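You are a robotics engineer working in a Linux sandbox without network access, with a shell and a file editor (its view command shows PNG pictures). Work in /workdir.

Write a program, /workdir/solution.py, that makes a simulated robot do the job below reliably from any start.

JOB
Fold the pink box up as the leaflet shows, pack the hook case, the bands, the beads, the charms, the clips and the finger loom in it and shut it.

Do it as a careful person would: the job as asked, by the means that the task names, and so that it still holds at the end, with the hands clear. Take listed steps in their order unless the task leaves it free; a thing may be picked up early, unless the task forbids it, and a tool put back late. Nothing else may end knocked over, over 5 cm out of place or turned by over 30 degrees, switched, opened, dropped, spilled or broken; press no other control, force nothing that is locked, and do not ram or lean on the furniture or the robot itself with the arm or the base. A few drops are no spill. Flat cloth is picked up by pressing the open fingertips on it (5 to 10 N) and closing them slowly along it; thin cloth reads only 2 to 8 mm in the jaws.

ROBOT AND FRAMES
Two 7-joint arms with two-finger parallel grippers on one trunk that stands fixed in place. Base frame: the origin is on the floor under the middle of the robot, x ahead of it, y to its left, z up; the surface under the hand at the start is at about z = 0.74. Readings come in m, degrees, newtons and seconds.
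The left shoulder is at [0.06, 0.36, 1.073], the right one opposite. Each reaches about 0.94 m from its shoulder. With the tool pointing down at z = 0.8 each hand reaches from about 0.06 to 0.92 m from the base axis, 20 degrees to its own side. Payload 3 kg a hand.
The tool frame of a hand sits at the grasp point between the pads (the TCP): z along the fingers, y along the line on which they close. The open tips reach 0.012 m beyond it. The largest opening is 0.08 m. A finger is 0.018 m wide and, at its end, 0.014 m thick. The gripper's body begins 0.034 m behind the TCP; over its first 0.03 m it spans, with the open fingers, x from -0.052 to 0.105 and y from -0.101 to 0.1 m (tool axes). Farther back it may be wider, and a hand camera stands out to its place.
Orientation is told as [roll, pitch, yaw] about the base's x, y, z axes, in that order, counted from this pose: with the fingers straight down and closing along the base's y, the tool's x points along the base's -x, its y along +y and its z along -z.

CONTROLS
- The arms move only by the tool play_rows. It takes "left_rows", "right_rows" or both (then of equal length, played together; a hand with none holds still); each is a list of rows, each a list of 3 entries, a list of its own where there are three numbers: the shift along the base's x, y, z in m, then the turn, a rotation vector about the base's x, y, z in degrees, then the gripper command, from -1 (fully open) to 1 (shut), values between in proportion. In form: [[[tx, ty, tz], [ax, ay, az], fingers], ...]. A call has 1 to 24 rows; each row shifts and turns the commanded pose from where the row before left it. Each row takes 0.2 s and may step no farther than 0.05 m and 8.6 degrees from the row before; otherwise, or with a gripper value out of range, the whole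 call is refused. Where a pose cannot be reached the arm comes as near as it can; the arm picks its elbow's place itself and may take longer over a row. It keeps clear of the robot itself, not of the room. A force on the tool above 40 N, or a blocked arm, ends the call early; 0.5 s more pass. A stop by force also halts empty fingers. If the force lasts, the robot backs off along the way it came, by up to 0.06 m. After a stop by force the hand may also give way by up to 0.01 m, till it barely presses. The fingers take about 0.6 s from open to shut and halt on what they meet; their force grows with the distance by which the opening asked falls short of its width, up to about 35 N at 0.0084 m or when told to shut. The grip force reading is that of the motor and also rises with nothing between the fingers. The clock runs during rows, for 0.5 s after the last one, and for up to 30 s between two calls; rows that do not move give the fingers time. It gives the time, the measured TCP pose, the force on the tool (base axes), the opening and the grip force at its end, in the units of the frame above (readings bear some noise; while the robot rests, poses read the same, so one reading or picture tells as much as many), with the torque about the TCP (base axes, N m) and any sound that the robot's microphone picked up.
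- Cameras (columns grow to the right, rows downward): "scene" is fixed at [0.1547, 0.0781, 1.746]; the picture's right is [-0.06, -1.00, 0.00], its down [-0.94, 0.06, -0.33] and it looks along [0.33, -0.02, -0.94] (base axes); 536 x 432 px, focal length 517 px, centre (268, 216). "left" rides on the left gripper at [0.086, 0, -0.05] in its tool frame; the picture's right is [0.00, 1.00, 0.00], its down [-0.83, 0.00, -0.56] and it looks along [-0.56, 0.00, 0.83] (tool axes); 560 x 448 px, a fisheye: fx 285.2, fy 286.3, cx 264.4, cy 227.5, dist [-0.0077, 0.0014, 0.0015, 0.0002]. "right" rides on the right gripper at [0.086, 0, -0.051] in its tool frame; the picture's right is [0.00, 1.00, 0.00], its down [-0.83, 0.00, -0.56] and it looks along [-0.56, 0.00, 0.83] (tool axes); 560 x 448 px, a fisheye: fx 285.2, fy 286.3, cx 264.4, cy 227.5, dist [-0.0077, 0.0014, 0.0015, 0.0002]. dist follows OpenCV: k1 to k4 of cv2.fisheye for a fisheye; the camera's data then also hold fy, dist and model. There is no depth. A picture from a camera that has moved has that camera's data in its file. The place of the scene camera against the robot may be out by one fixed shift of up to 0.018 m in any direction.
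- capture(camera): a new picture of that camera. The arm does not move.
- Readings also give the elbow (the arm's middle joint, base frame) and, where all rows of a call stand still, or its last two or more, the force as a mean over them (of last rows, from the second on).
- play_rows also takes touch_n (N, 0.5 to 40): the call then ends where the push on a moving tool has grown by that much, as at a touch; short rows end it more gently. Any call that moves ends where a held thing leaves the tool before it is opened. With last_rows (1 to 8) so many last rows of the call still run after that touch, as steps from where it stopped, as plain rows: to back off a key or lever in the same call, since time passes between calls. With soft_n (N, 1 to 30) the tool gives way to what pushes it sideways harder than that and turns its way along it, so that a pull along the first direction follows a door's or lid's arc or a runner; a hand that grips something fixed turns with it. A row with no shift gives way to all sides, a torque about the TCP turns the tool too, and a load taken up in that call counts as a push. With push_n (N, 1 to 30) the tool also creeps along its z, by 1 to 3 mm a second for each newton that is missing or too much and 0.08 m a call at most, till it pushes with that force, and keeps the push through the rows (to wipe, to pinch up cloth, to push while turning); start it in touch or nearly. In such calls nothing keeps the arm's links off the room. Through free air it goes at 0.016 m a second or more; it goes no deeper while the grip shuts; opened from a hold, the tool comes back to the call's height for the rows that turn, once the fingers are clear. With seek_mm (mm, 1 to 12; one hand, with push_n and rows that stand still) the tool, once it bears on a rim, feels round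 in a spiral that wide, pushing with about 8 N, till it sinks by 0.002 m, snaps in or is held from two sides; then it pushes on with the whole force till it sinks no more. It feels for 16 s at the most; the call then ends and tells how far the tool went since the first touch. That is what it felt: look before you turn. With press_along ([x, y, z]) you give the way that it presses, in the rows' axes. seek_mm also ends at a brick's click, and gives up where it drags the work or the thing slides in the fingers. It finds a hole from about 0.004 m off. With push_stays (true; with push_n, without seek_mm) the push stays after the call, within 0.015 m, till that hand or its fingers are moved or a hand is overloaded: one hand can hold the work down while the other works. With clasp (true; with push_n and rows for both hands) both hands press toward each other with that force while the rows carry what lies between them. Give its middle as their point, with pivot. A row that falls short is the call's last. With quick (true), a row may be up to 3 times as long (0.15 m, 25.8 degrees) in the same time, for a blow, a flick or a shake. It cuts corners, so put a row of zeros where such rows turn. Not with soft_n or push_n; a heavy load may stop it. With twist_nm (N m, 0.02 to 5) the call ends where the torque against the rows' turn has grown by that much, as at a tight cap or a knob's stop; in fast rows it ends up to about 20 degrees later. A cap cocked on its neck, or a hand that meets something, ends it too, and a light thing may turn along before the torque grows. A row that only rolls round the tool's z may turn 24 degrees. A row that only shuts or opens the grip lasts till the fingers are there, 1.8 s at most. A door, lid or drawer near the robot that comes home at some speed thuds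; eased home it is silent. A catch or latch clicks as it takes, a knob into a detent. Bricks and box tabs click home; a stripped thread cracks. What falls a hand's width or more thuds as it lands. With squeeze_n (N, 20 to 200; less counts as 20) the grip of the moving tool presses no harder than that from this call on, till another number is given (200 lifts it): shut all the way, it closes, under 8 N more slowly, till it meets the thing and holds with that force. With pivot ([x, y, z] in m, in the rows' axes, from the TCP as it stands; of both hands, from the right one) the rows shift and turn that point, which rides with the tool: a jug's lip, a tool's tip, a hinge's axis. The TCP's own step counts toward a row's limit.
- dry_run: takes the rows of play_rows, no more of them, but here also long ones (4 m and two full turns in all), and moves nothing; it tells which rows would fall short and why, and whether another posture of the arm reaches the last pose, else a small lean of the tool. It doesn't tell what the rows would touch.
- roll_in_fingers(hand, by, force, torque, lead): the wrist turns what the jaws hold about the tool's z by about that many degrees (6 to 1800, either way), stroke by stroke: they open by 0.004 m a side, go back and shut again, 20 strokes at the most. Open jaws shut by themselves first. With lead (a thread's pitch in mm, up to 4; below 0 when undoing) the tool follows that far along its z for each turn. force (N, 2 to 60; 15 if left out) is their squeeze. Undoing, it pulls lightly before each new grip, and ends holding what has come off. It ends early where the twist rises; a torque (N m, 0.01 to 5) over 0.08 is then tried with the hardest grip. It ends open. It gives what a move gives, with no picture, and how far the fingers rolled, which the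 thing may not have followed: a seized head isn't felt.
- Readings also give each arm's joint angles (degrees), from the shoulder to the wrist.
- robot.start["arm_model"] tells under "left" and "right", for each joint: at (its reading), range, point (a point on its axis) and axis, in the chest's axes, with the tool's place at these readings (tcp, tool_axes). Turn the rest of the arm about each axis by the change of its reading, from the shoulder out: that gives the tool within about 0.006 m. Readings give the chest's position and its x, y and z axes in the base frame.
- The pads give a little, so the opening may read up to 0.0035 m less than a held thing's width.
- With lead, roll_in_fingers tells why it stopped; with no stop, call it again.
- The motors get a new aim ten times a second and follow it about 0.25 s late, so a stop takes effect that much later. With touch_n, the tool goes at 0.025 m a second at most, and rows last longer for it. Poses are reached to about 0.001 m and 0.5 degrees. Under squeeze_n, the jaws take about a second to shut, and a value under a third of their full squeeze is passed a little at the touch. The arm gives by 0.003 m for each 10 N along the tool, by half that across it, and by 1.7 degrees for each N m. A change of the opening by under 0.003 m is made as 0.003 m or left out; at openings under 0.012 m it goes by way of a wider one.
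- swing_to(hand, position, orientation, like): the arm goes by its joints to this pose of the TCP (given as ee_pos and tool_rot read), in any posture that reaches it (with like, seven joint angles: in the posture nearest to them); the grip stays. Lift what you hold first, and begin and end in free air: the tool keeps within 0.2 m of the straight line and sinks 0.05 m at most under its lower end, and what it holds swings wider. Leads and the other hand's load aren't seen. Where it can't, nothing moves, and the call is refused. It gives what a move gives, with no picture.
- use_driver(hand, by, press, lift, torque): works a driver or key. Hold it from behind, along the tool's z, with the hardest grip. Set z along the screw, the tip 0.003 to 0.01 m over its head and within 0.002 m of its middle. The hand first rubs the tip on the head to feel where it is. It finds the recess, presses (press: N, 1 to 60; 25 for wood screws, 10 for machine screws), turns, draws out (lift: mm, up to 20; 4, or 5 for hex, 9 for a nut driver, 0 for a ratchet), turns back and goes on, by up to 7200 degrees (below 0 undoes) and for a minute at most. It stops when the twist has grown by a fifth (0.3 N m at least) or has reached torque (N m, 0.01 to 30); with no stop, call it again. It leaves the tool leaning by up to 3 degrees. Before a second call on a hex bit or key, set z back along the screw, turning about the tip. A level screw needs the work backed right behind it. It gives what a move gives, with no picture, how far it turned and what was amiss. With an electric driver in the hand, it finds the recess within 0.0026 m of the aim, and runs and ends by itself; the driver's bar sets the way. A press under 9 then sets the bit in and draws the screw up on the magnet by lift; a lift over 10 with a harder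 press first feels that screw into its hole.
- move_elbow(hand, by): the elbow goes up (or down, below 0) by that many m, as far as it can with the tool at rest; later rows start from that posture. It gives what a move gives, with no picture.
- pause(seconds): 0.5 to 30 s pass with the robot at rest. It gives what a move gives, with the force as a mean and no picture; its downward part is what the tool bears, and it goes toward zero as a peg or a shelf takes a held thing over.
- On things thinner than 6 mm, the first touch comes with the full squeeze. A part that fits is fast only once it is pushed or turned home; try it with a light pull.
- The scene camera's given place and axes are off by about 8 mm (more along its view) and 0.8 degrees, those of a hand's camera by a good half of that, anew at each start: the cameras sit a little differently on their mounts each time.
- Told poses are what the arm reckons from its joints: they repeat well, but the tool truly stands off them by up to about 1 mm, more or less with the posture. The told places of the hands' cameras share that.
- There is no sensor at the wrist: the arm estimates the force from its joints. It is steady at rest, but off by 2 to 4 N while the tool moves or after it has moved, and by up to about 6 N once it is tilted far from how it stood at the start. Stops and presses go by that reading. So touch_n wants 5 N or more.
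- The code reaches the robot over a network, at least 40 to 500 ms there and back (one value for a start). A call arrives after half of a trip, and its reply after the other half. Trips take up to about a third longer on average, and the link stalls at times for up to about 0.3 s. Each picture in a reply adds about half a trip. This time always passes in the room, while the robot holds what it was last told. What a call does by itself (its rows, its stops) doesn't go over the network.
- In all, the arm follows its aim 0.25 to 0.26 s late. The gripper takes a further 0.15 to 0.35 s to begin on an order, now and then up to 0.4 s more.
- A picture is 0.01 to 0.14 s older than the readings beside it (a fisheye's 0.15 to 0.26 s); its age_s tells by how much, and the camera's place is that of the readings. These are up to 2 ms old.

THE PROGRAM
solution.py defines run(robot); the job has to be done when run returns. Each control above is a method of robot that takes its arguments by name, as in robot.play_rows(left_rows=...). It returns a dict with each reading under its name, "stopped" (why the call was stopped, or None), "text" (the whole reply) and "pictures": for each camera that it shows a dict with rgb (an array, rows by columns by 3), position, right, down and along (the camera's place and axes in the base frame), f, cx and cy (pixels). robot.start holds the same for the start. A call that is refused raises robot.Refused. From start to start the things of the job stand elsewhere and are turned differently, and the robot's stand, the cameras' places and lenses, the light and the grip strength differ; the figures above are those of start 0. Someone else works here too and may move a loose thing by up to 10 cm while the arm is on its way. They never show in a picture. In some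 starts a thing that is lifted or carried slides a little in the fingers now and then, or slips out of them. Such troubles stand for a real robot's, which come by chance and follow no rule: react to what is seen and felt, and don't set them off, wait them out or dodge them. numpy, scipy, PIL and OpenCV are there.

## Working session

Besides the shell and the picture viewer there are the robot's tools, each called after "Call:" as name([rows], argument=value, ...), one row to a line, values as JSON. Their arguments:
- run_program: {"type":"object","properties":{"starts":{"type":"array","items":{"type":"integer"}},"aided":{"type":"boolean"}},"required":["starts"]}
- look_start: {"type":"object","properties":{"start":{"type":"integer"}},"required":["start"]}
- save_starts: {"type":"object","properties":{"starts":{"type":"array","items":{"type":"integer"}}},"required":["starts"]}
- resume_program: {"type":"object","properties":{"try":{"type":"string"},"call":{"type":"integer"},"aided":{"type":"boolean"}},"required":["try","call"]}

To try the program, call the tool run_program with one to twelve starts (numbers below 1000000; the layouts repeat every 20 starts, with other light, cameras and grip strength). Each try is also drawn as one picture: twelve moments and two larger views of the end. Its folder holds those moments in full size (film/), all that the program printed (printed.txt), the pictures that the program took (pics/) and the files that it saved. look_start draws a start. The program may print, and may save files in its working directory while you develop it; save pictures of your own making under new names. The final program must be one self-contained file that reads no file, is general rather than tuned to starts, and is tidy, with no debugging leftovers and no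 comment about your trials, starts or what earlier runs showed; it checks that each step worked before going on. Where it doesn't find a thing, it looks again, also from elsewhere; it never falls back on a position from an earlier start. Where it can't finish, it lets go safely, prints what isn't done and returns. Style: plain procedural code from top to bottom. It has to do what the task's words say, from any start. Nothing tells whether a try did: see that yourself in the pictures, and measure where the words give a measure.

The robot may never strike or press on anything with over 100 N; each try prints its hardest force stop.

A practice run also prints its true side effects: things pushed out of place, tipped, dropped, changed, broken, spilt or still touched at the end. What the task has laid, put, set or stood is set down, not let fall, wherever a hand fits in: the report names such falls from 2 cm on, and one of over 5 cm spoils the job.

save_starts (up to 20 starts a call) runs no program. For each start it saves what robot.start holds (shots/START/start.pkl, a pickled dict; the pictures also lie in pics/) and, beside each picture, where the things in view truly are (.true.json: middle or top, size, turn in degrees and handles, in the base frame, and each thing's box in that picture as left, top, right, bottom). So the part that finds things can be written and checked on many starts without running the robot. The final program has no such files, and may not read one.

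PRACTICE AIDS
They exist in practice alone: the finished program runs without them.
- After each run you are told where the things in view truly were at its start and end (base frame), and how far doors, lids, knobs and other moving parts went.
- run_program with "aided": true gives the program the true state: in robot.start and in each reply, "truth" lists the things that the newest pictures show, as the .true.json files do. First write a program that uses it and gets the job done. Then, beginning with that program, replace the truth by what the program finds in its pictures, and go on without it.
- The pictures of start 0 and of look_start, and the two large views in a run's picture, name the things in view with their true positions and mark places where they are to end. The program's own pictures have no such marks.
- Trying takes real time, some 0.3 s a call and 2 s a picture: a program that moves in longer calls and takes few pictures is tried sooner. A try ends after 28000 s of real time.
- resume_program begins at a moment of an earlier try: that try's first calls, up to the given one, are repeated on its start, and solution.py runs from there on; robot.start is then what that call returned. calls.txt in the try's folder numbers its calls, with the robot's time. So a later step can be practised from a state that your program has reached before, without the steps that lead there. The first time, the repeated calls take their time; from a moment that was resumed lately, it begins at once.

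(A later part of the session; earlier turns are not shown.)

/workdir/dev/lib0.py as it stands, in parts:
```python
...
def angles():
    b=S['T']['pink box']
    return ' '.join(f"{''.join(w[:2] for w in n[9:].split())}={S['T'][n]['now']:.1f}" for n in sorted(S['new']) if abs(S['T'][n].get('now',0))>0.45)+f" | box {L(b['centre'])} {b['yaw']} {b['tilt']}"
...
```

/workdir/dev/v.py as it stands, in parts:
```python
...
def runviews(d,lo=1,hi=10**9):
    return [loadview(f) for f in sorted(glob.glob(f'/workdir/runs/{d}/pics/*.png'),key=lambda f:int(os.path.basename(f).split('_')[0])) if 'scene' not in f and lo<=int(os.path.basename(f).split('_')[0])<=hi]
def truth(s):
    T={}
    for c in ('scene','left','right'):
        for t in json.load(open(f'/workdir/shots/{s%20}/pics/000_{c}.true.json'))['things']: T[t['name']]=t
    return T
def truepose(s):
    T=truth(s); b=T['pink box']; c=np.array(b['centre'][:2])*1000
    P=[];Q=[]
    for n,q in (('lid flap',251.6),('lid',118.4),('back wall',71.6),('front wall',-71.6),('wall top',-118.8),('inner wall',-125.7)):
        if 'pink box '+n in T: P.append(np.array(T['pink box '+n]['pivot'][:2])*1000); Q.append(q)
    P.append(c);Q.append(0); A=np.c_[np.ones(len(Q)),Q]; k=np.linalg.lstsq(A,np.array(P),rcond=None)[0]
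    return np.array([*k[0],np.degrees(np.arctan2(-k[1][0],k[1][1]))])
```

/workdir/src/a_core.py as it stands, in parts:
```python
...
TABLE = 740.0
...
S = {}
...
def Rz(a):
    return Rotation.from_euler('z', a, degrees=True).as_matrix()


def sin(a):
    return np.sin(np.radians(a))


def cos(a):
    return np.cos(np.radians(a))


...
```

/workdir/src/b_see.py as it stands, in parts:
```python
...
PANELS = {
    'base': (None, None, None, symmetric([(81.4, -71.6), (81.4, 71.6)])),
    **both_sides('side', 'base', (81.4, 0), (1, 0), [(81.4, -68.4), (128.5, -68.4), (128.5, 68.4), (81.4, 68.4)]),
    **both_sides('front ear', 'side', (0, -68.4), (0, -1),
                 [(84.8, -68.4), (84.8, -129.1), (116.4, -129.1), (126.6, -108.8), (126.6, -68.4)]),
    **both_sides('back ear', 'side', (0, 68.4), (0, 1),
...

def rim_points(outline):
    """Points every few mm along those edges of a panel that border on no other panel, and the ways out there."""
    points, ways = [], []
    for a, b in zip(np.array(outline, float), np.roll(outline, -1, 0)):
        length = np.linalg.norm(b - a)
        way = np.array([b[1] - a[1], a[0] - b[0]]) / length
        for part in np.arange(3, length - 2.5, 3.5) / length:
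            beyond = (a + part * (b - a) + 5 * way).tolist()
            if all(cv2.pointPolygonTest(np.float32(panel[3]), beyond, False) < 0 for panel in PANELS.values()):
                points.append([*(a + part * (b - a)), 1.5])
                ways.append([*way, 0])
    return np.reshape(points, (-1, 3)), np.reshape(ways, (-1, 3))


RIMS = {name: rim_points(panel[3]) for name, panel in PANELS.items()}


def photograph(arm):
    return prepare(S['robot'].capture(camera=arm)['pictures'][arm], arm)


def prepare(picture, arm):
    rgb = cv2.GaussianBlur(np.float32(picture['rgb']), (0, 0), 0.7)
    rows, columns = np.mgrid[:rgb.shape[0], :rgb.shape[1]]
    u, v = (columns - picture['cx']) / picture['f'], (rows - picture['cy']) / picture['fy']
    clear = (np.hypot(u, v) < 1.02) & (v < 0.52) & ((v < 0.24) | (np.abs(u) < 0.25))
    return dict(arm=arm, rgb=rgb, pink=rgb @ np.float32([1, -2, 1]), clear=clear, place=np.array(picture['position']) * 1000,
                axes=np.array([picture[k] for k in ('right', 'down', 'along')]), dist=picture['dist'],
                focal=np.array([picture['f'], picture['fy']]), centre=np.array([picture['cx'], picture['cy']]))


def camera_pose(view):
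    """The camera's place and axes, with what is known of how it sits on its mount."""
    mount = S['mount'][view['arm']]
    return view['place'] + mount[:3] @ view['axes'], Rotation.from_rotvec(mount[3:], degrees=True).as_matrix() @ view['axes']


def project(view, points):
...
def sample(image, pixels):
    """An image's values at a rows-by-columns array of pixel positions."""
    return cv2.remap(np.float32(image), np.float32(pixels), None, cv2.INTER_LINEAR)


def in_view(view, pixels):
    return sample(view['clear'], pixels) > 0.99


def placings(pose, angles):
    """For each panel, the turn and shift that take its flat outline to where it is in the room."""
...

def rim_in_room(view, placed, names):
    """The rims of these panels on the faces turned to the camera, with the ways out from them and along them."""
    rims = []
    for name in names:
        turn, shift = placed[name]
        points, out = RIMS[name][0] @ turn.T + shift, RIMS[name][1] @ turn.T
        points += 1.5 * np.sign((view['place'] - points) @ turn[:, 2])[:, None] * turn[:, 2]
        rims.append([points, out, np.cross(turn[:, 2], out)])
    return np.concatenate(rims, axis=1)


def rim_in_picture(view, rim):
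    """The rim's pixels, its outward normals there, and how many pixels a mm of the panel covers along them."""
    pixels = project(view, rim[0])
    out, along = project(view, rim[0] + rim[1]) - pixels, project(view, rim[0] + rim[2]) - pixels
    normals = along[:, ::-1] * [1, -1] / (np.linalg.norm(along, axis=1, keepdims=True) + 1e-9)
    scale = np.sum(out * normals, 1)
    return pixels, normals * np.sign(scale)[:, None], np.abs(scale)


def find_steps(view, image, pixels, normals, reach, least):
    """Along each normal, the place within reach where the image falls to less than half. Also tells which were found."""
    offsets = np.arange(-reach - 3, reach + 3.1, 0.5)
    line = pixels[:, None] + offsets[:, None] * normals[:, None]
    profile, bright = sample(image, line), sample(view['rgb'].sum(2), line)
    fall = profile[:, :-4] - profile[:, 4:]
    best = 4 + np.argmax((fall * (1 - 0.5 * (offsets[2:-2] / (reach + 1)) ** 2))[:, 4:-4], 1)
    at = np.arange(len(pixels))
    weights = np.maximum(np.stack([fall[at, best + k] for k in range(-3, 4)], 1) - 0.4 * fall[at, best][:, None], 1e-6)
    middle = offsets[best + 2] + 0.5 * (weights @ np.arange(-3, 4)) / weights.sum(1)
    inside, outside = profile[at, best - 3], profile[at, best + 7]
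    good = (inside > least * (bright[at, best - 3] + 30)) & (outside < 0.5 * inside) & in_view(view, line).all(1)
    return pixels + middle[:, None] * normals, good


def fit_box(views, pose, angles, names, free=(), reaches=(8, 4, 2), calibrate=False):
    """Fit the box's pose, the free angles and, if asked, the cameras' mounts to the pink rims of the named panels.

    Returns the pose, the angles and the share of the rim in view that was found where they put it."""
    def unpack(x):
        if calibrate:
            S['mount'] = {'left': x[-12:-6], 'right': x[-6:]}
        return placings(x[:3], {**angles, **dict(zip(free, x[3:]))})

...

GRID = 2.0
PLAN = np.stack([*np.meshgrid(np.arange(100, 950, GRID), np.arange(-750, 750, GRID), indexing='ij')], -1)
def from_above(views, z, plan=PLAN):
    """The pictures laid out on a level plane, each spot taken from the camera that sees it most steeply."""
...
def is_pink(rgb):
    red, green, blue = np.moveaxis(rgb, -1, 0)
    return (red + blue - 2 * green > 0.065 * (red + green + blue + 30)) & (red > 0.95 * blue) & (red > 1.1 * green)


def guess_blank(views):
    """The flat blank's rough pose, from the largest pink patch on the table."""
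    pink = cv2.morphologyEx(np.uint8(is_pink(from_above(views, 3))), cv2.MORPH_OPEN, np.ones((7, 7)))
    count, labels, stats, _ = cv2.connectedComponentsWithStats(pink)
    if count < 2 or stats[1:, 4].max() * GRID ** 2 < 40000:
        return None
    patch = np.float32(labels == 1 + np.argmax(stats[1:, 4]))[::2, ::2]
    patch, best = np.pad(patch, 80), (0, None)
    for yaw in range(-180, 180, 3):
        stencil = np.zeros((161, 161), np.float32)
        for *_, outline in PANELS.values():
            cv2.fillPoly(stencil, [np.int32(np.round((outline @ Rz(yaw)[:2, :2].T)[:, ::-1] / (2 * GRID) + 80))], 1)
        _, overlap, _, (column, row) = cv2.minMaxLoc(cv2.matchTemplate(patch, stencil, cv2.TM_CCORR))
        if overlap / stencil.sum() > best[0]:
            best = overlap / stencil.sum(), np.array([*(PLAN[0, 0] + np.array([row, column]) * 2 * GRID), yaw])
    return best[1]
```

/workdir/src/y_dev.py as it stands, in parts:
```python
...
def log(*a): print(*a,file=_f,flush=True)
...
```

View /workdir/view/m.png

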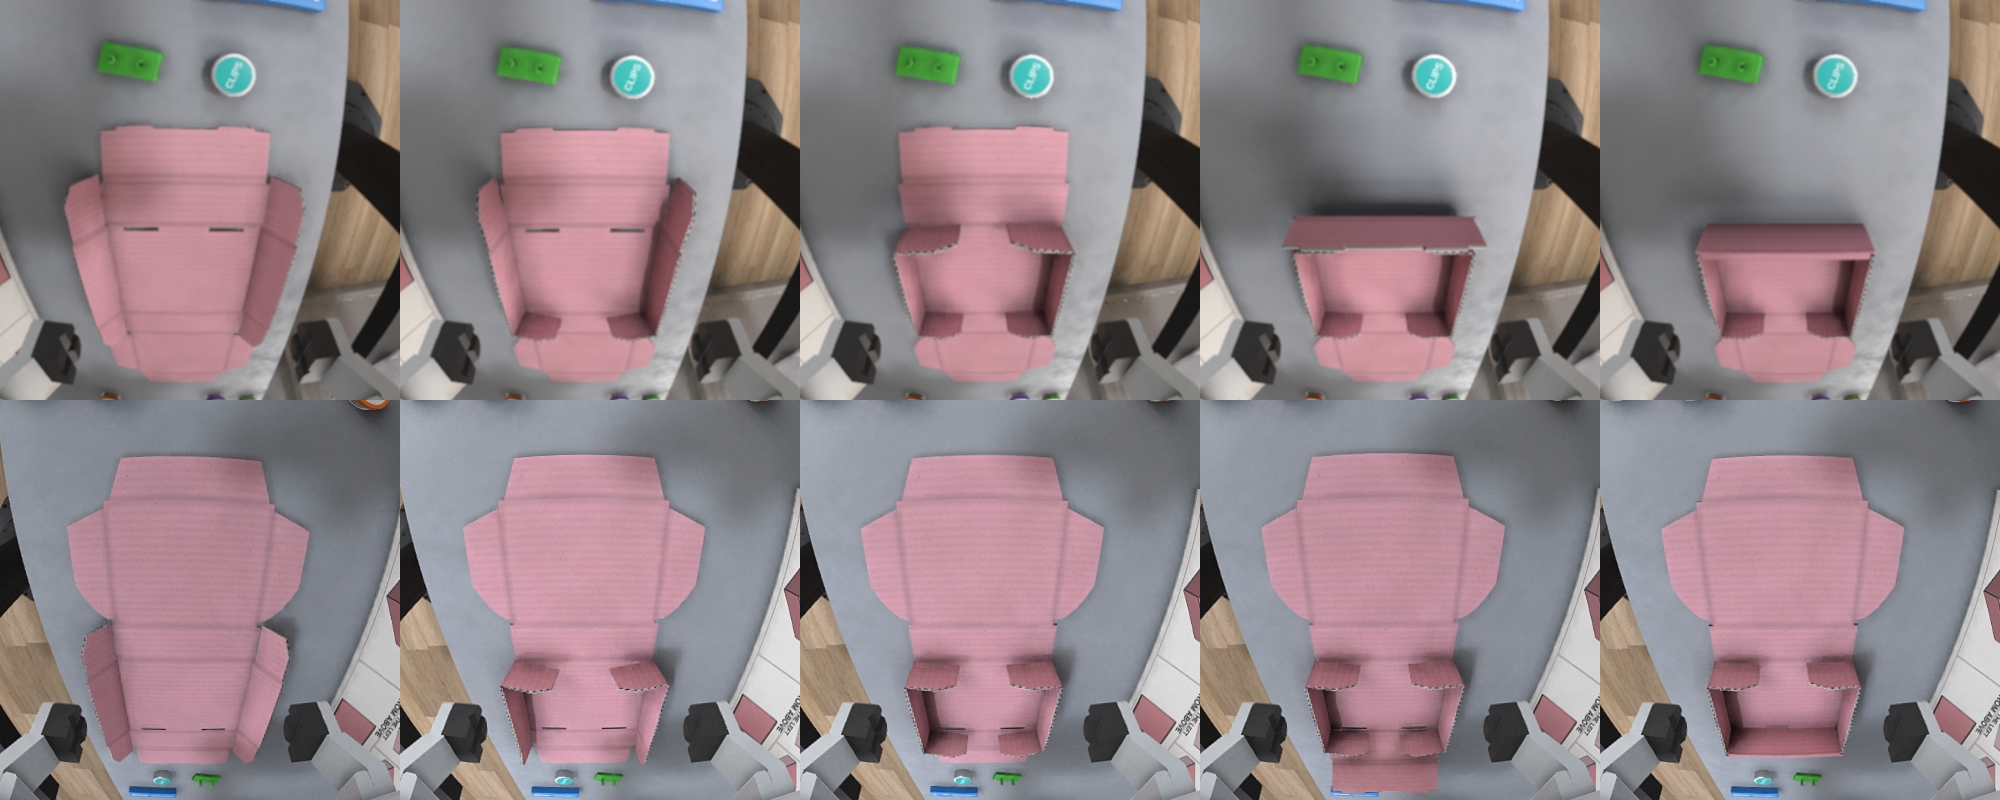

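```bash
cd /workdir; cat > /tmp/t.py <<'E'
exec(open('/workdir/dev/v.py').read())
rows=[]
for s in (0,6,7,11,17):
    V=runviews(f'063_start{s}')[:8]; T=truth(s); row=[]
    for n in ('hook case','clips','finger loom','bands','beads','charms'):
        c=np.array(T[n]['centre'])*1000
        best=sorted([(np.linalg.norm(c-v['place']),i) for i,v in enumerate(V) if in_view(v,project(v,c[None,None]))[0,0]])
        for d,i in best[:2]:
            u=project(V[i],c); row.append(cv2.resize(cv2.getRectSubPix(V[i]['raw'],(70,70),tuple(map(float,u))),(154,154),interpolation=cv2.INTER_CUBIC))
        row+=[row[-1]*0]*(2-len(best[:2]))
    rows.append(np.hstack(row))
Image.fromarray(np.vstack(rows)).save('/workdir/view/a.png')
E
python3 /tmp/t.py
```

```text
(no output)
```

View /workdir/view/a.png

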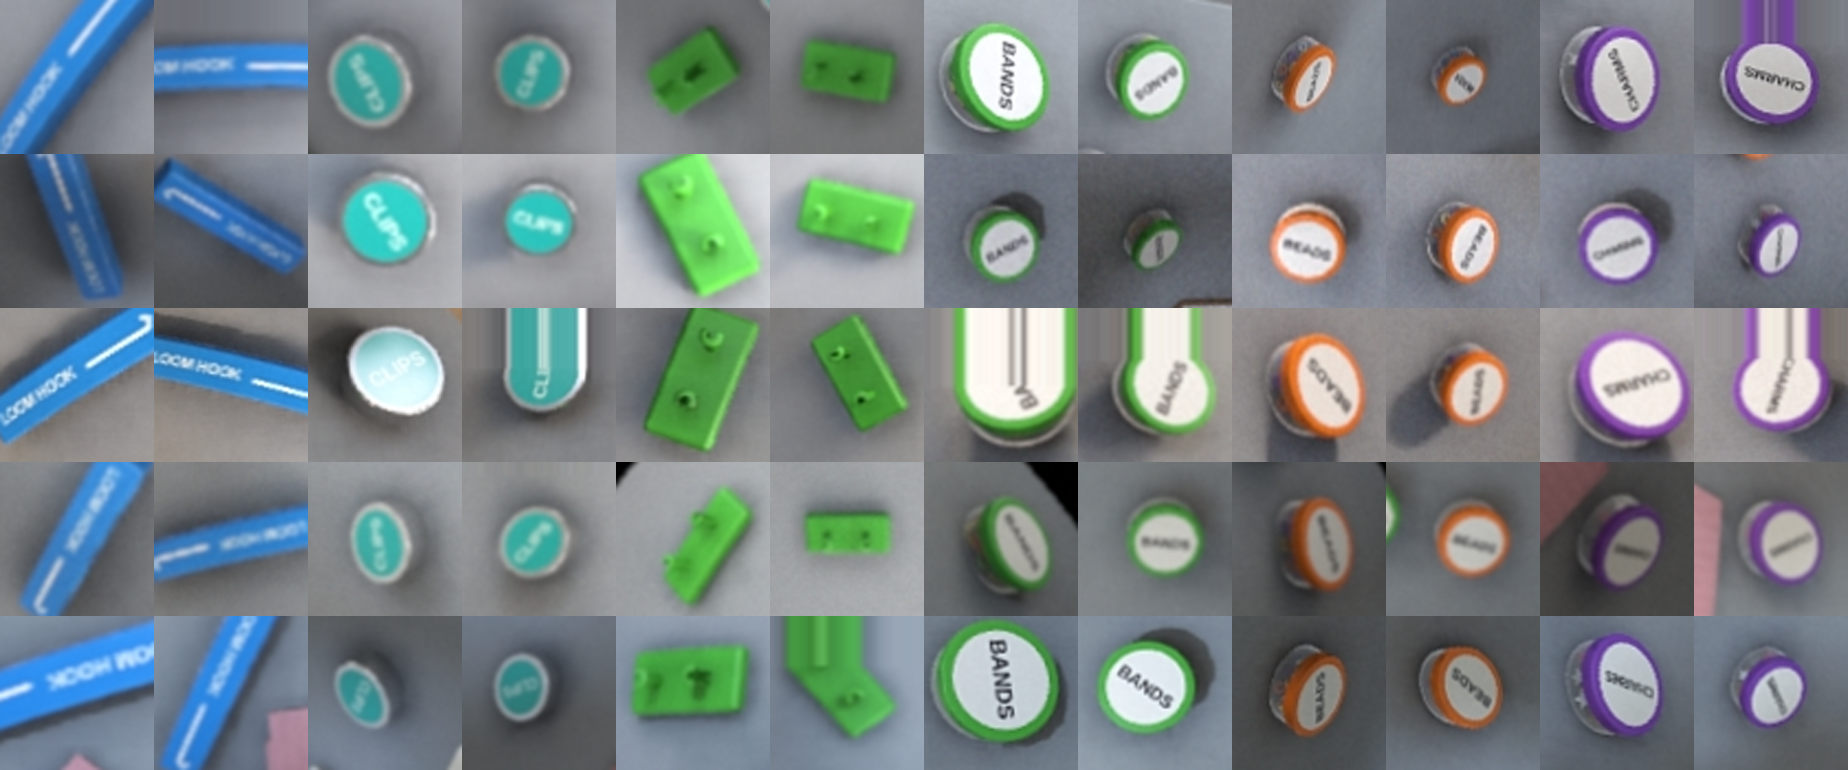

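```bash
cd /workdir; python3 - <<'E'
s=open('src/b_see.py').read()
a=s.index("def rim_points"); b=s.index("def photograph")
s=s[:a]+'''def rim_points(outline):
    """Points every few mm round a panel, and the ways out from it there."""
    points, ways = [], []
    for a, b in zip(np.array(outline, float), np.roll(outline, -1, 0)):
        length = np.linalg.norm(b - a)
        for part in np.linspace(0, 1, int(length / 4) + 2)[1:-1]:
            points.append([*(a + part * (b - a)), 1.5])
            ways.append([(b[1] - a[1]) / length, (a[0] - b[0]) / length, 0])
    return np.array(points), np.array(ways)


RIMS = {name: rim_points(panel[3]) for name, panel in PANELS.items()}


'''+s[b:]
a=s.index("def rim_in_room"); b=s.index("def rim_in_picture")
s=s[:a]+'''def rim_in_room(view, placed, names=PANELS):
    """The rims of these panels on the faces turned to the camera, with the ways out from them and along them."""
    rims = []
    for name in names:
        turn, shift = placed[name]
        points, out = RIMS[name][0] @ turn.T + shift, RIMS[name][1] @ turn.T
        points += 1.5 * np.sign((view['place'] - points) @ turn[:, 2])[:, None] * turn[:, 2]
        rims.append([points, out, np.cross(turn[:, 2], out)])
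    return np.concatenate(rims, axis=1)


def silhouette(view, placed):
    mask = np.zeros(view['pink'].shape, np.uint8)
    for name in PANELS:
        cv2.fillConvexPoly(mask, cv2.convexHull(np.int32(project(view, rim_in_room(view, placed, [name])[0]) * 8)), 1, shift=3)
    return cv2.morphologyEx(mask, cv2.MORPH_CLOSE, np.ones((7, 7)))


'''+s[b:]
a=s.index("def fit_box"); b=s.index("GRID = 2.0")
s=s[:a]+'''def fit_box(views, pose, angles, free=(), reaches=(8, 4, 2), calibrate=False):
    """Fit the box's pose, the free angles and, if asked, the cameras' mounts to the box's outline in the pictures.

    Returns the pose, the angles and the share of the outline in view that was found where they put it."""
    def unpack(x):
        if calibrate:
            S['mount'] = {'left': x[-12:-6], 'right': x[-6:]}
        return placings(x[:3], {**angles, **dict(zip(free, x[3:]))})

    def misses(x):
        placed = unpack(x)
        parts = [np.sum((project(view, rim_in_room(view, placed)[0][good]) - found[good]) * normals[good], 1)
                 for view, (found, good, normals, _) in zip(views, marks)]
        return np.concatenate(parts + [(x - guess) / spread])

    guess = np.array([*pose, *(angles[name] for name in free), *([0] * 12 if calibrate else [])], float)
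    spread = np.array([100, 100, 50] + [10] * len(free) + ([4, 4, 4, 0.5, 0.5, 0.5] * 2 if calibrate else []))
    x = np.concatenate([guess[:-12], S['mount']['left'], S['mount']['right']]) if calibrate else guess
    for reach in reaches:
        placed, marks = unpack(x), []
        for view in views:
            pixels, normals, scale = rim_in_picture(view, rim_in_room(view, placed))
            found, good = find_steps(view, pixels, normals, reach)
            beyond = (pixels + 2.5 * normals)[:, None]
            usable = (scale > 0.25) & (in_view(view, beyond) & (sample(silhouette(view, placed), beyond) < 0.1))[:, 0]
            marks.append((found, good & usable, normals, usable))
        x = least_squares(misses, x, loss='cauchy', f_scale=reach / 4, max_nfev=8, ftol=1e-4).x
    close = np.sum(np.abs(misses(x)[:-len(x)]) < 1.5)
    S['dbg'] = marks, misses(x)[:-len(x)]  #DEV
    return x[:3], {**angles, **dict(zip(free, x[3:]))}, close / max(sum(mark[3].sum() for mark in marks), 30)


def borne_by(name):
    """A panel and all that hang on it."""
    return [name] + [each for child, panel in PANELS.items() if panel[0] == name for each in borne_by(child)]


def search_angle(views, pose, angles, name, choices, names=None):
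    """The angle of a panel at which its rim lies best along the borders of pink, cut edges included."""
    scores = []
    for angle in choices:
        placed, score = placings(pose, {**angles, name: angle}), 0
        for view in views:
            pixels, normals, scale = rim_in_picture(view, rim_in_room(view, placed, names or [name]))
            line = pixels[:, None] + np.array([-1.8, 1.3])[:, None] * normals[:, None]
            inside, outside = sample(view['pink'], line).T
            fall = (inside - outside) / np.maximum(inside, 0.1 * (sample(view['rgb'].sum(2), line)[:, 0] + 30))
            score += np.sum(np.clip(fall, 0, 0.7) * in_view(view, line).all(1) * np.minimum(scale * 3, 1))
        scores.append(score)
    S['scores'] = scores  #DEV
    return float(choices[np.argmax(scores)])


'''+s[b:]
s=s.replace('''def find_steps(view, image, pixels, normals, reach, least):
    """Along each normal, the place within reach where the image falls to less than half. Also tells which were found."""''','''def find_steps(view, pixels, normals, reach):
    """Along each normal, the place within reach where pink ends, and whether there is one."""''').replace("sample(image, line), sample(view['rgb']","sample(view['pink'], line), sample(view['rgb']").replace("inside > least *","inside > 0.05 *")
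s=s.replace("pink=rgb @ np.float32([1, -2, 1]), clear=clear, place","pink=rgb @ np.float32([1, -2, 1]), bright=rgb.sum(2) + 30, clear=np.float32(clear),\n                place").replace("sample(view['rgb'].sum(2), line)[:, 0] + 30","sample(view['bright'], line)[:, 0]").replace("sample(view['rgb'].sum(2), line)","sample(view['bright'], line)").replace("(bright[at, best - 3] + 30)","bright[at, best - 3]").replace("0.1 * (sample(view['bright'], line)[:, 0])","0.1 * sample(view['bright'], line)[:, 0]")
a=s.index("def guess_blank")
s=s[:a]+'''def guess_box(views, angles, yaws):
    """The box's rough pose, from the largest pink patch on the table."""
    pink = cv2.morphologyEx(np.uint8(is_pink(from_above(views, 3))), cv2.MORPH_OPEN, np.ones((5, 5)))
    count, labels, stats, _ = cv2.connectedComponentsWithStats(cv2.morphologyEx(pink, cv2.MORPH_CLOSE, np.ones((7, 7))))
    if count < 2:
        return None
    patch = np.pad(np.float32(labels == 1 + np.argmax(stats[1:, 4]))[::2, ::2], 80)
    best = (0, None)
    for yaw in yaws:
        stencil = np.zeros((161, 161), np.float32)
        for name, (turn, shift) in placings([0, 0, yaw], angles).items():
            corners = (RIMS[name][0] @ turn.T + shift)[:, 1::-1] / (2 * GRID) + 80
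            cv2.fillConvexPoly(stencil, cv2.convexHull(np.int32(np.round(corners))), 1)
        _, overlap, _, (column, row) = cv2.minMaxLoc(cv2.matchTemplate(patch, stencil, cv2.TM_CCORR))
        if overlap / stencil.sum() > best[0]:
            best = overlap / stencil.sum(), np.array([*(PLAN[0, 0] + np.array([row, column]) * 2 * GRID), yaw])
    return best[1]


# ---------------------------------------------------------------- seeing the table and the things

def step_map(views, contrast):
    """How much the colour changes along x at each spot of the table, by that measure. Also tells where it was seen."""
    total, count = np.zeros(PLAN.shape[:2]), np.zeros(PLAN.shape[:2])
    for view in views:
        rgb = from_above([view], 0)
        near, far = rgb[:-4] + 10, rgb[4:] + 10
        seen = (near[..., 0] > 10) & (far[..., 0] > 10) & ~is_pink(near) & ~is_pink(far)
        seen &= np.linalg.norm(PLAN[2:-2] - view['place'][:2], axis=2) < 1.7 * (view['place'][2] - TABLE)
        total[2:-2] += seen * contrast(np.log(far / near))
        count[2:-2] += seen
    return np.float32(total / np.maximum(count, 1)), np.float32(count > 0)


def sheared(image, yaw):
    """A map of the table with lines of that yaw made level; rows tell where they cross y = 0."""
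    x = PLAN[..., 0] - np.tan(np.radians(yaw)) * PLAN[..., 1]
    return sample(image, (np.dstack([PLAN[..., 1], x]) - PLAN[0, 0, ::-1]) / GRID)


def find_leaflet(views, beyond):
    """The two ends of the leaflet's foot: a straight border, farther than that x, with white behind it."""
    steps, _ = step_map(views, lambda change: np.clip(change[..., :2].mean(-1) / 0.25, -0.5, 1))
    best = (0.3, None)
    for yaw in range(-30, 31):
        along = cv2.blur(sheared(steps, yaw), (int(420 * cos(yaw) / GRID), 1), borderType=cv2.BORDER_CONSTANT)
        x = PLAN[..., 0] - np.tan(np.radians(yaw)) * PLAN[..., 1]
        at = np.unravel_index(np.argmax(along * (x > beyond)), x.shape)
        if along[at] > best[0]:
            best = along[at], [x[at], PLAN[at][1]] + np.outer([-210, 210], [-sin(yaw), cos(yaw)])
    S['q'] = best[0]  #DEV
    return best[1]


def find_table_edge(views, before):
    """The table's front edge: the last long straight border short of that x. Returns its x at y = 0 and its slope."""
    steps, seen = step_map(views, lambda change: np.clip(np.abs(change).max(-1) / 0.15, 0, 1))
    steps, seen = steps * (np.abs(PLAN[..., 1]) < 500), seen * (np.abs(PLAN[..., 1]) < 500)
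    yaws, rows = np.arange(-12, 12.1, 0.5), np.sum(PLAN[:, 0, 0] < before)
    shares = np.array([sheared(steps, yaw).sum(1) / np.maximum(sheared(seen, yaw).sum(1), 200) for yaw in yaws])[:, :rows]
    last = np.nonzero(shares.max(0) > 0.8 * shares.max())[0][-1]
    shares[:, :max(last - 5, 0)] = 0
    turn, row = np.unravel_index(np.argmax(shares), shares.shape)
    S['q'] = shares.max()  #DEV
    return PLAN[row, 0, 0], -np.tan(np.radians(yaws[turn]))


def disc(radius, *heights):
    return np.array([[radius * cos(a), radius * sin(a), z] for a in range(0, 360, 10) for z in heights])


def block(length, width, *heights):
    return np.array([[x * length / 2, y * width / 2, z] for x in (-1, 1) for y in (-1, 1) for z in heights])


# hue: the range of its colour in degrees; shape: the coloured part; grip: the width between the jaws
THINGS = {
    'hook case': dict(hue=(196, 235), shape=block(100, 20, 0, 17), grip=20, length=100),
    'finger loom': dict(hue=(80, 145), shape=np.vstack([block(52, 26, 0, 7), block(28, 4, 23)]), grip=26, length=52),
    'clips': dict(hue=(155, 196), shape=disc(16, 17), grip=36, length=36),
    'bands': dict(hue=(80, 145), shape=disc(21.5, 14, 21), grip=43, length=43),
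    'beads': dict(hue=(10, 38), shape=disc(21.5, 14, 21), grip=43, length=43),
    'charms': dict(hue=(250, 305), shape=disc(21.5, 14, 21), grip=43, length=43),
}
COMPASS = disc(1, 0)[:, :2]


def onto_plane(view, pixels, z):
    place, axes = camera_pose(view)
    flat = (pixels - view['centre']) / view['focal']
    bent = angle = np.linalg.norm(flat, axis=-1, keepdims=True) + 1e-9
    for _ in range(3):
        angle = bent / (1 + sum(k * angle ** (2 * i + 2) for i, k in enumerate(view['dist'])))
    rays = np.concatenate([flat / bent * np.sin(angle), np.cos(angle)], -1) @ axes
    return place[:2] + rays[..., :2] * (TABLE + z - place[2]) / np.minimum(rays[..., 2:], -1e-3)


def fit_thing(view, shape, outline, floor):
    """The pose at which a shape has that outline in the picture, and by how many mm it is off."""
    place, top = camera_pose(view)[0], floor + shape[:, 2].max()
    points = onto_plane(view, outline, top)
    extent = (points @ COMPASS.T).max(0)

    def misses(x):
        body = shape @ Rz(x[2]).T + [x[0], x[1], TABLE + floor] - place
        shadow = place[:2] + body[:, :2] * (TABLE + top - place[2]) / body[:, 2:]
        return np.append((shadow @ COMPASS.T).max(0) + x[3] - extent, 2 * x[3])

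    middle, (a, b), yaw = cv2.minAreaRect(np.float32(points))
    fit = least_squares(misses, [*middle, yaw + 90 * (b > a), 0], max_nfev=10)
    return fit.x[:3], np.sqrt(np.mean(fit.fun ** 2))


def find_thing(views, name, floor=0.0):
    """A thing's x, y and yaw, from the picture that shows it best, or None."""
    thing, best = THINGS[name], (np.inf, None)
    for view in views:
        hue, strength, value = cv2.split(cv2.cvtColor(view['rgb'], cv2.COLOR_RGB2HSV))
        coloured = (hue > thing['hue'][0]) & (hue < thing['hue'][1]) & (value > 25)
        vivid = np.uint8(coloured & (strength > (0.55 if name == 'beads' else 0.38)))
        for outline in cv2.findContours(cv2.morphologyEx(vivid, cv2.MORPH_CLOSE, np.ones((3, 3))),
                                        cv2.RETR_EXTERNAL, cv2.CHAIN_APPROX_NONE)[0]:
            outline = np.float32(cv2.convexHull(outline))
            if cv2.contourArea(outline) < 80:
                continue
            size = max(cv2.minAreaRect(np.float32(onto_plane(view, outline[:, 0], floor + 17)))[1])
            if abs(size / thing['length'] - 1) < 0.3 and in_view(view, outline + [[-3, -3], [3, 3], [3, -3], [-3, 3]]).all():
                pose, error = fit_thing(view, thing['shape'], outline[:, 0], floor)
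                distance = np.linalg.norm([*pose[:2], TABLE] - view['place'])
                if error < 1.2 + distance / 300 and on_table(pose) and distance < 600:
                    best = min(best, ((error + 1) * distance, tuple(pose)))
                    S.setdefault('all', []).append((name, pose, error, distance))  #DEV
    return None if best[1] is None else np.array(best[1])


def on_table(spot, margin=0.0):
    return spot[0] > S['edge'][0] + S['edge'][1] * spot[1] + margin and spot[0] < 900 and abs(spot[1]) < 680
'''
open('src/b_see.py','w').write(s)
E
cat > /tmp/t.py <<'E'
exec(open('/workdir/dev/v.py').read())
import time
np.set_printoptions(precision=1,suppress=True,linewidth=200)
for s in (0,3,6,7,11,17):
    S['mount']={'left':np.zeros(6),'right':np.zeros(6)}
    V=runviews(f'063_start{s}')[:8]; t=time.time(); T=truth(s)
    g=guess_box(V,{},range(-180,180,3))
    p,_,q=fit_box(V,g,{},reaches=(14,8,4,2,2),calibrate=True); t1=time.time()
    f=find_leaflet(V,p[0]+80); ql=S['q']; S['edge']=find_table_edge(V,p[0]); t2=time.time()
    L=T.get('leaflet'); tf=(np.array(L['centre'][:2])*1000+96.5*np.array([-cos(L['yaw']+90),-sin(L['yaw']+90)]),L['yaw']+90) if L else None
    print(s,p-truepose(s),round(q,2),'foot',f.mean(0),round(np.degrees(np.arctan2(f[0,0]-f[1,0],f[1,1]-f[0,1]))),ql,tf,'edge',S['edge'],S['q'],round(t1-t,1),round(t2-t1,1))
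    for n in THINGS:
        S['all']=[]; r=find_thing(V,n); c=np.array(T[n]['centre'][:2])*1000
        print('   ',n,None if r is None else (r[:2]-c,round((r[2]-T[n]['yaw']+90)%180-90) if n[0] in 'hf' else ''),[f"{np.linalg.norm(a[1][:2]-c):.1f}/{a[2]:.1f}/{a[3]:.0f}" for a in S['all']])
    print(time.time()-t2)
E
python3 /tmp/t.py 2>&1 | sed "s/np.float..//g; s/array//g; s/'//g"
```

```text
0 [-0.1 -0.  -0.1] 0.97 foot [781.7  24. ] -4 0.9837153 None edge ((384.0), (-0.0)) 1.0 2.6 2.0
    hook case (([ 0.3, -1.2]), 1) [2.9/0.8/361, 1.1/0.6/320, 1.2/1.2/440, 1.2/0.8/276]
    finger loom (([-0.1, -0.1]), 0) [2.3/2.4/581, 1.4/1.5/396, 0.5/1.0/352, 0.4/2.0/500, 0.2/1.2/317]
    clips (([ 0.1, -0.2]), ) [1.7/0.7/347, 0.4/0.5/324, 0.3/1.0/490, 0.2/0.5/267]
    bands (([ 0.9, -1.8]), ) [4.0/1.9/359, 2.0/0.4/278]
    beads None []
    charms (([ 1.2, -1.3]), ) [2.3/1.0/374, 1.8/2.1/438, 1.8/0.3/291]
0.12373709678649902
3 [-0.6  2.   0.2] 0.97 foot [754.9 204. ] 13 0.88353163 None edge ((336.0), (-0.0)) 0.9999896 2.4 1.8
    hook case (([1.9, 3.6]), -1) [4.2/1.1/465, 4.1/0.9/452]
    finger loom (([0.5, 2.2]), 1) [2.3/1.0/343, 2.8/1.3/360, 1.9/1.4/412, 2.4/1.7/436]
    clips (([0.6, 2.4]), ) [5.3/0.7/476, 2.4/0.4/310, 1.5/0.5/326, 2.5/0.3/242]
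    bands (([-2.6,  3.6]), ) [4.5/1.9/378]
    beads None []
    charms (([-1.1,  1.3]), ) [1.7/0.3/356]
0.1334688663482666
6 [-0.3 -0.3  0.1] 0.97 foot [614. 190.] -6 0.9857018 (([610. , 187.1]), -6.0) edge ((236.0), (-0.0)) 0.994455 2.2 1.6
    hook case (([-0.7, -0.6]), 0) [1.6/1.1/457, 0.9/0.9/362, 1.2/1.0/377]
    finger loom (([-0.1,  0.9]), 1) [0.6/0.9/304, 1.4/1.2/322, 0.1/2.2/490, 0.9/0.8/237]
    clips (([-0.9, -0.2]), ) [1.4/0.6/469, 0.9/0.3/309, 2.2/0.9/563, 0.7/0.5/330, 0.8/1.2/535, 1.0/0.3/244]
    bands None []
    beads None []
    charms (([-0.7, -0.9]), ) [1.2/0.5/366]
0.10236454010009766
7 [0.7 0.9 0. ] 0.98 foot [673.6 124. ] -9 0.9951876 (([669.7, 121.1]), -9.0) edge ((236.0), (-0.0)) 1.0 2.2 1.6
    hook case (([ 0.4, -0.5]), 0) [1.4/0.8/356, 0.1/0.8/325, 0.8/1.4/483, 0.7/0.8/276]
    finger loom (([0.9, 0.4]), 0) [1.3/0.9/305, 0.6/0.8/321, 1.0/0.7/236]
    clips (([0.3, 0.8]), ) [0.8/0.8/346]
    bands (([ 0.1, -0.7]), ) [0.7/0.4/343]
    beads (([-0.3, -1.6]), ) [1.6/1.2/298]
    charms (([ 0.9, -1.4]), ) [3.8/2.2/336, 1.7/0.7/261]
0.1097259521484375
11 [ 1.4  0.1 -0.2] 0.98 foot [730.7  76. ] -18 0.9844567 None edge ((288.0), (-0.0)) 0.998238 2.1 1.6
    hook case (([0.1, 0.5]), -1) [1.6/1.5/540, 1.2/1.0/365, 0.5/0.8/340, 1.3/1.6/515]
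    finger loom (([0.9, 0.1]), -1) [1.5/1.3/410, 0.9/1.3/387, 0.9/1.1/327]
    clips (([0.8, 0.4]), ) [0.9/0.6/336, 1.5/0.6/454, 0.9/0.7/306]
    bands None []
    beads None []
    charms None []
0.1047053337097168
17 [-1.1  0.8 -0. ] 0.98 foot [699.2 -80. ] 8 0.9873309 None edge ((332.0), (-0.0)) 1.0 2.2 1.8
    hook case (([-0.7,  0.8]), 0) [0.5/0.7/313, 0.7/0.7/315, 0.4/1.2/490, 1.1/0.6/239]
    finger loom (([-0.5,  0.3]), 0) [0.4/1.2/352, 0.5/1.4/434, 0.6/0.9/269]
    clips (([-1.2,  0.1]), ) [1.6/0.9/374, 0.7/0.8/514, 1.2/0.8/350]
    bands (([-0.5, -0.6]), ) [1.6/0.2/322, 0.9/0.2/313, 0.8/0.2/245]
    beads (([-2.8, -1.3]), ) [3.1/1.3/380]
    charms (([-0.3, -1.2]), ) [2.7/1.3/390, 0.8/0.4/406, 1.3/0.3/307]
0.13426923751831055
```

```bash
cd /workdir; cat > /tmp/t.py <<'E'
exec(open('/workdir/dev/v.py').read())
np.set_printoptions(precision=2,suppress=True,linewidth=200)
for s in (0,3,6,7,11,17):
    S['mount']={'left':np.zeros(6),'right':np.zeros(6)}
    V=runviews(f'063_start{s}')[:8]; T=truth(s)
    p,_,q=fit_box(V,truepose(s),{},reaches=(14,8,4,2),calibrate=True)
    for n in ('bands','beads','charms'):
        c=np.array([*T[n]['centre'][:2],.761])*1000; o=[]
        for v in V:
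            d=np.linalg.norm(c-v['place'])
            px=project(v,c+disc(19.5,0))[None]
            if d<520 and in_view(v,px).all():
                h=cv2.cvtColor(sample(v['rgb'],px),cv2.COLOR_RGB2HSV)[0]; o.append(f"d{d:.0f} h{np.median(h[:,0]):.0f} s{h[:,1].min():.2f}-{h[:,1].max():.2f}")
        print(s,n,o)
    h=np.concatenate([cv2.cvtColor(v['rgb'],cv2.COLOR_RGB2HSV)[(v['clear']>0)&(v['bright']>130)] for v in V])
    w=h[(h[:,0]>10)&(h[:,0]<45)&(h[:,1]>.2)]; b=h[(h[:,0]>190)&(h[:,0]<300)]
    print('   wood hue',np.percentile(w[:,0],[5,50,95]),'sat',np.percentile(w[:,1],[50,95,99]),'table sat',np.percentile(b[:,1],[50,95,99]))
E
python3 /tmp/t.py 2>&1 | sed "s/'//g"
```

```text
0 bands [d344 h117 s0.27-0.49, d402 h119 s0.19-0.55, d261 h116 s0.26-0.50]
0 beads [d517 h21 s0.18-0.71]
0 charms [d359 h269 s0.28-0.55, d422 h267 s0.23-0.55, d274 h271 s0.29-0.55]
   wood hue [26.25 29.31 32.2 ] sat [0.32 0.39 0.42] table sat [0.06 0.11 0.57]
3 bands [d428 h109 s0.10-0.57, d360 h111 s0.18-0.47]
3 beads [d417 h21 s0.18-0.76, d349 h20 s0.33-0.69]
3 charms [d479 h276 s0.07-0.54, d336 h276 s0.25-0.51]
   wood hue [23.78 27.54 34.64] sat [0.33 0.38 0.41] table sat [0.05 0.06 0.07]
6 bands [d488 h122 s0.10-0.35, d381 h120 s0.28-0.48]
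6 beads [d390 h20 s0.27-0.63, d361 h20 s0.27-0.74]
6 charms [d442 h266 s0.20-0.45, d346 h268 s0.29-0.54]
   wood hue [27.21 32.24 36.72] sat [0.32 0.41 0.46] table sat [0.06 0.14 0.41]
7 bands [d324 h106 s0.33-0.57, d473 h108 s0.18-0.45]
7 beads [d367 h21 s0.38-0.74, d389 h20 s0.40-0.67, d283 h23 s0.44-0.81]
7 charms [d319 h281 s0.30-0.49, d419 h282 s0.17-0.41, d243 h281 s0.33-0.53]
   wood hue [22.08 29.87 34.11] sat [0.32 0.41 0.65] table sat [0.04 0.15 0.73]
11 bands [d406 h112 s0.15-0.50, d359 h113 s0.19-0.46]
11 beads [d421 h21 s0.28-0.68, d377 h20 s0.35-0.67]
11 charms [d401 h280 s0.08-0.50, d346 h277 s0.13-0.54, d486 h265 s0.12-0.41, d323 h280 s0.11-0.50]
   wood hue [28.38 31.57 35.43] sat [0.32 0.39 0.46] table sat [0.04 0.1  0.47]
17 bands [d304 h123 s0.33-0.54, d292 h121 s0.28-0.51, d446 h130 s0.20-0.50, d225 h118 s0.47-0.60]
17 beads [d365 h22 s0.44-0.71, d468 h22 s0.19-0.63, d356 h22 s0.32-0.70]
17 charms [d376 h263 s0.31-0.52, d387 h262 s0.33-0.55, d292 h264 s0.37-0.59]
   wood hue [30.79 34.09 37.66] sat [0.31 0.42 0.45] table sat [0.15 0.2  0.58]
```

```bash
cd /workdir; cat dev/arm.py | head -60; grep -E "carry|nudge" runs/05*/log.txt | head -0; sed -n '/^def run/,$p' runs/053_start0/solution.py; grep -h "'heard'\|click" runs/063_start0/log.txt | cut -c1-250
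```

```text
import numpy as np, pickle, sys
sys.path.insert(0,'/workdir/src')
exec(open('/workdir/src/a_core.py').read()); exec(open('/workdir/src/c_fold.py').read())
M=pickle.load(open('/workdir/shots/0/start.pkl','rb'))['arm_model']
CH=np.array([0,0,1073.])
def fk(arm,q):
    m=M[arm]; R=np.eye(3); t=np.zeros(3); pts=[]; axs=[]
    for i in range(7):
        p=np.array(m['point'][i])*1000+CH; a=np.array(m['axis'][i]); a=a/np.linalg.norm(a)
        pts.append(R@p+t); axs.append(R@a)
        Ri=Rotation.from_rotvec(a*np.radians(q[i]-m['at'][i])).as_matrix()
        t=t+R@(p-Ri@p); R=R@Ri
    return R@(np.array(m['tcp'])*1000+CH)+t, R@np.array(m['tool_axes']).T, np.array(pts), np.array(axs)
def ik(arm,tcp,A,q0=None):
    q=np.array(M[arm]['at'],float) if q0 is None else q0.copy(); rest=np.array([0,-5,0,135,0,50,0.])
    for it in range(60):
        p,R,pts,axs=fk(arm,q)
        e=np.r_[(tcp-p)/1000,Rotation.from_matrix(A@R.T).as_rotvec()*0.3]
        J=np.vstack([np.cross(axs,p-pts).T/1000,axs.T*0.3])
        Jp=J.T@np.linalg.inv(J@J.T+1e-5*np.eye(6))
        d=Jp@e; d*=min(1,0.15/(np.abs(d).max()+1e-9))
        q+=np.degrees(d)
        if np.linalg.norm(e)<1e-4: break
    return q
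def caps(arm,q):
    p,R,P,A=fk(arm,q); x,y,z=R.T; tip=p+12*z; w=P[4]; f=A[4]; s=A[5]
    C={'fore':(w-310*f,w-210*f,60),'strip':(w-200*f+80*s,w-60*f+80*s,28),'wrist':(w-20*s,w+65*s,52),
       'l7':(p-230*z,p-130*z,50),'l6':(w,p-207*z,50),
       'body':(p-66*z-70*y,p-66*z+70*y,33),'back':(p-60*z-32*x,p-100*z-32*x,22),'cam':(p-58*z+30*x,p-58*z+82*x,24),
       'f1':(tip-9*z,p-34*z,14),'elbow':(P[3]-50*A[3],P[3]+50*A[3],65)}
    return C
def segd(a,b,c,d):
    t=np.linspace(0,1,12)[:,None]; X=a+t*(b-a); Y=c+t*(d-c)
    return np.linalg.norm(X[:,None]-Y[None],axis=2).min()
def config(**poses):
    C={};Q={}
    for h,(tip,tilt,gap) in poses.items():
        A=S['axes']@tilt@DOWN@S['flip']; arm=S['arm'][h]
        Q[h]=ik(arm,to_world(tip)-12*A[:,2],A); C[h]=caps(arm,Q[h])
    best=min((segd(a[0],a[1],b[0],b[1])-a[2]-b[2],n,k) for n,a in C['front'].items() for k,b in C['lid'].items())
    return best,Q
def clear(name,**poses):
    out=[]
    for x,y,m in ((547,-35,1),(350,0,1),(580,0,1),(450,50,1),(450,0,-1),(560,50,-1)):
        set_frame(x,y,0,m); b,Q=config(**poses); out.append(f"{b[0]:.0f}{b[1][:2]}/{b[2][:2]}")
    print(name,' '.join(out))
def run(robot):
    begin(robot); note(robot.start); truebox()
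    for a in ('left','right'): S['aim'][a]=S['aim'][a][:2]+(0,)
    hold_down('lid',0,165,Rx(-8)@Rz(-90),14)
    roll_front(); lock_front(); look()
    if T['pink box front wall']['now']<85: return
    HIDE.extend(TRAY)
    for n,x in (('charms',49),('bands',-49),('beads',0)):
        carry('lid',th(n,43),(x,-5),0)
        nudge('lid',x,-5,-33)
    retire('lid')
    carry('front',th('loom',26),(37,19),0,-10)
    carry('front',th('clips',36),(-39,16),35)
    carry('front',th('hook',20),(8,49),0,-12)
    slide_tray([0,-80,0]); look()
    hold_down('front',-55,200,Ry(-25)); crease_flat(dict(FAR_WING,hand='lid'),24); look()
    hold_down('front',35,200,Ry(22)); crease_flat(NEAR_WING,18); look()
    hold_down('front',0,145,Rx(18)@Rz(90),28); crease_flat(FLAP,28); look()
[143] lock_front f[  1.1 -62.7  49.1] F[-2 -1 23] g60 ['heard: click, click'] frwa=90 inwa=91 lefrea=91 rifrea=91 wato=88 |[1 0 2] -4 0
click, click
```

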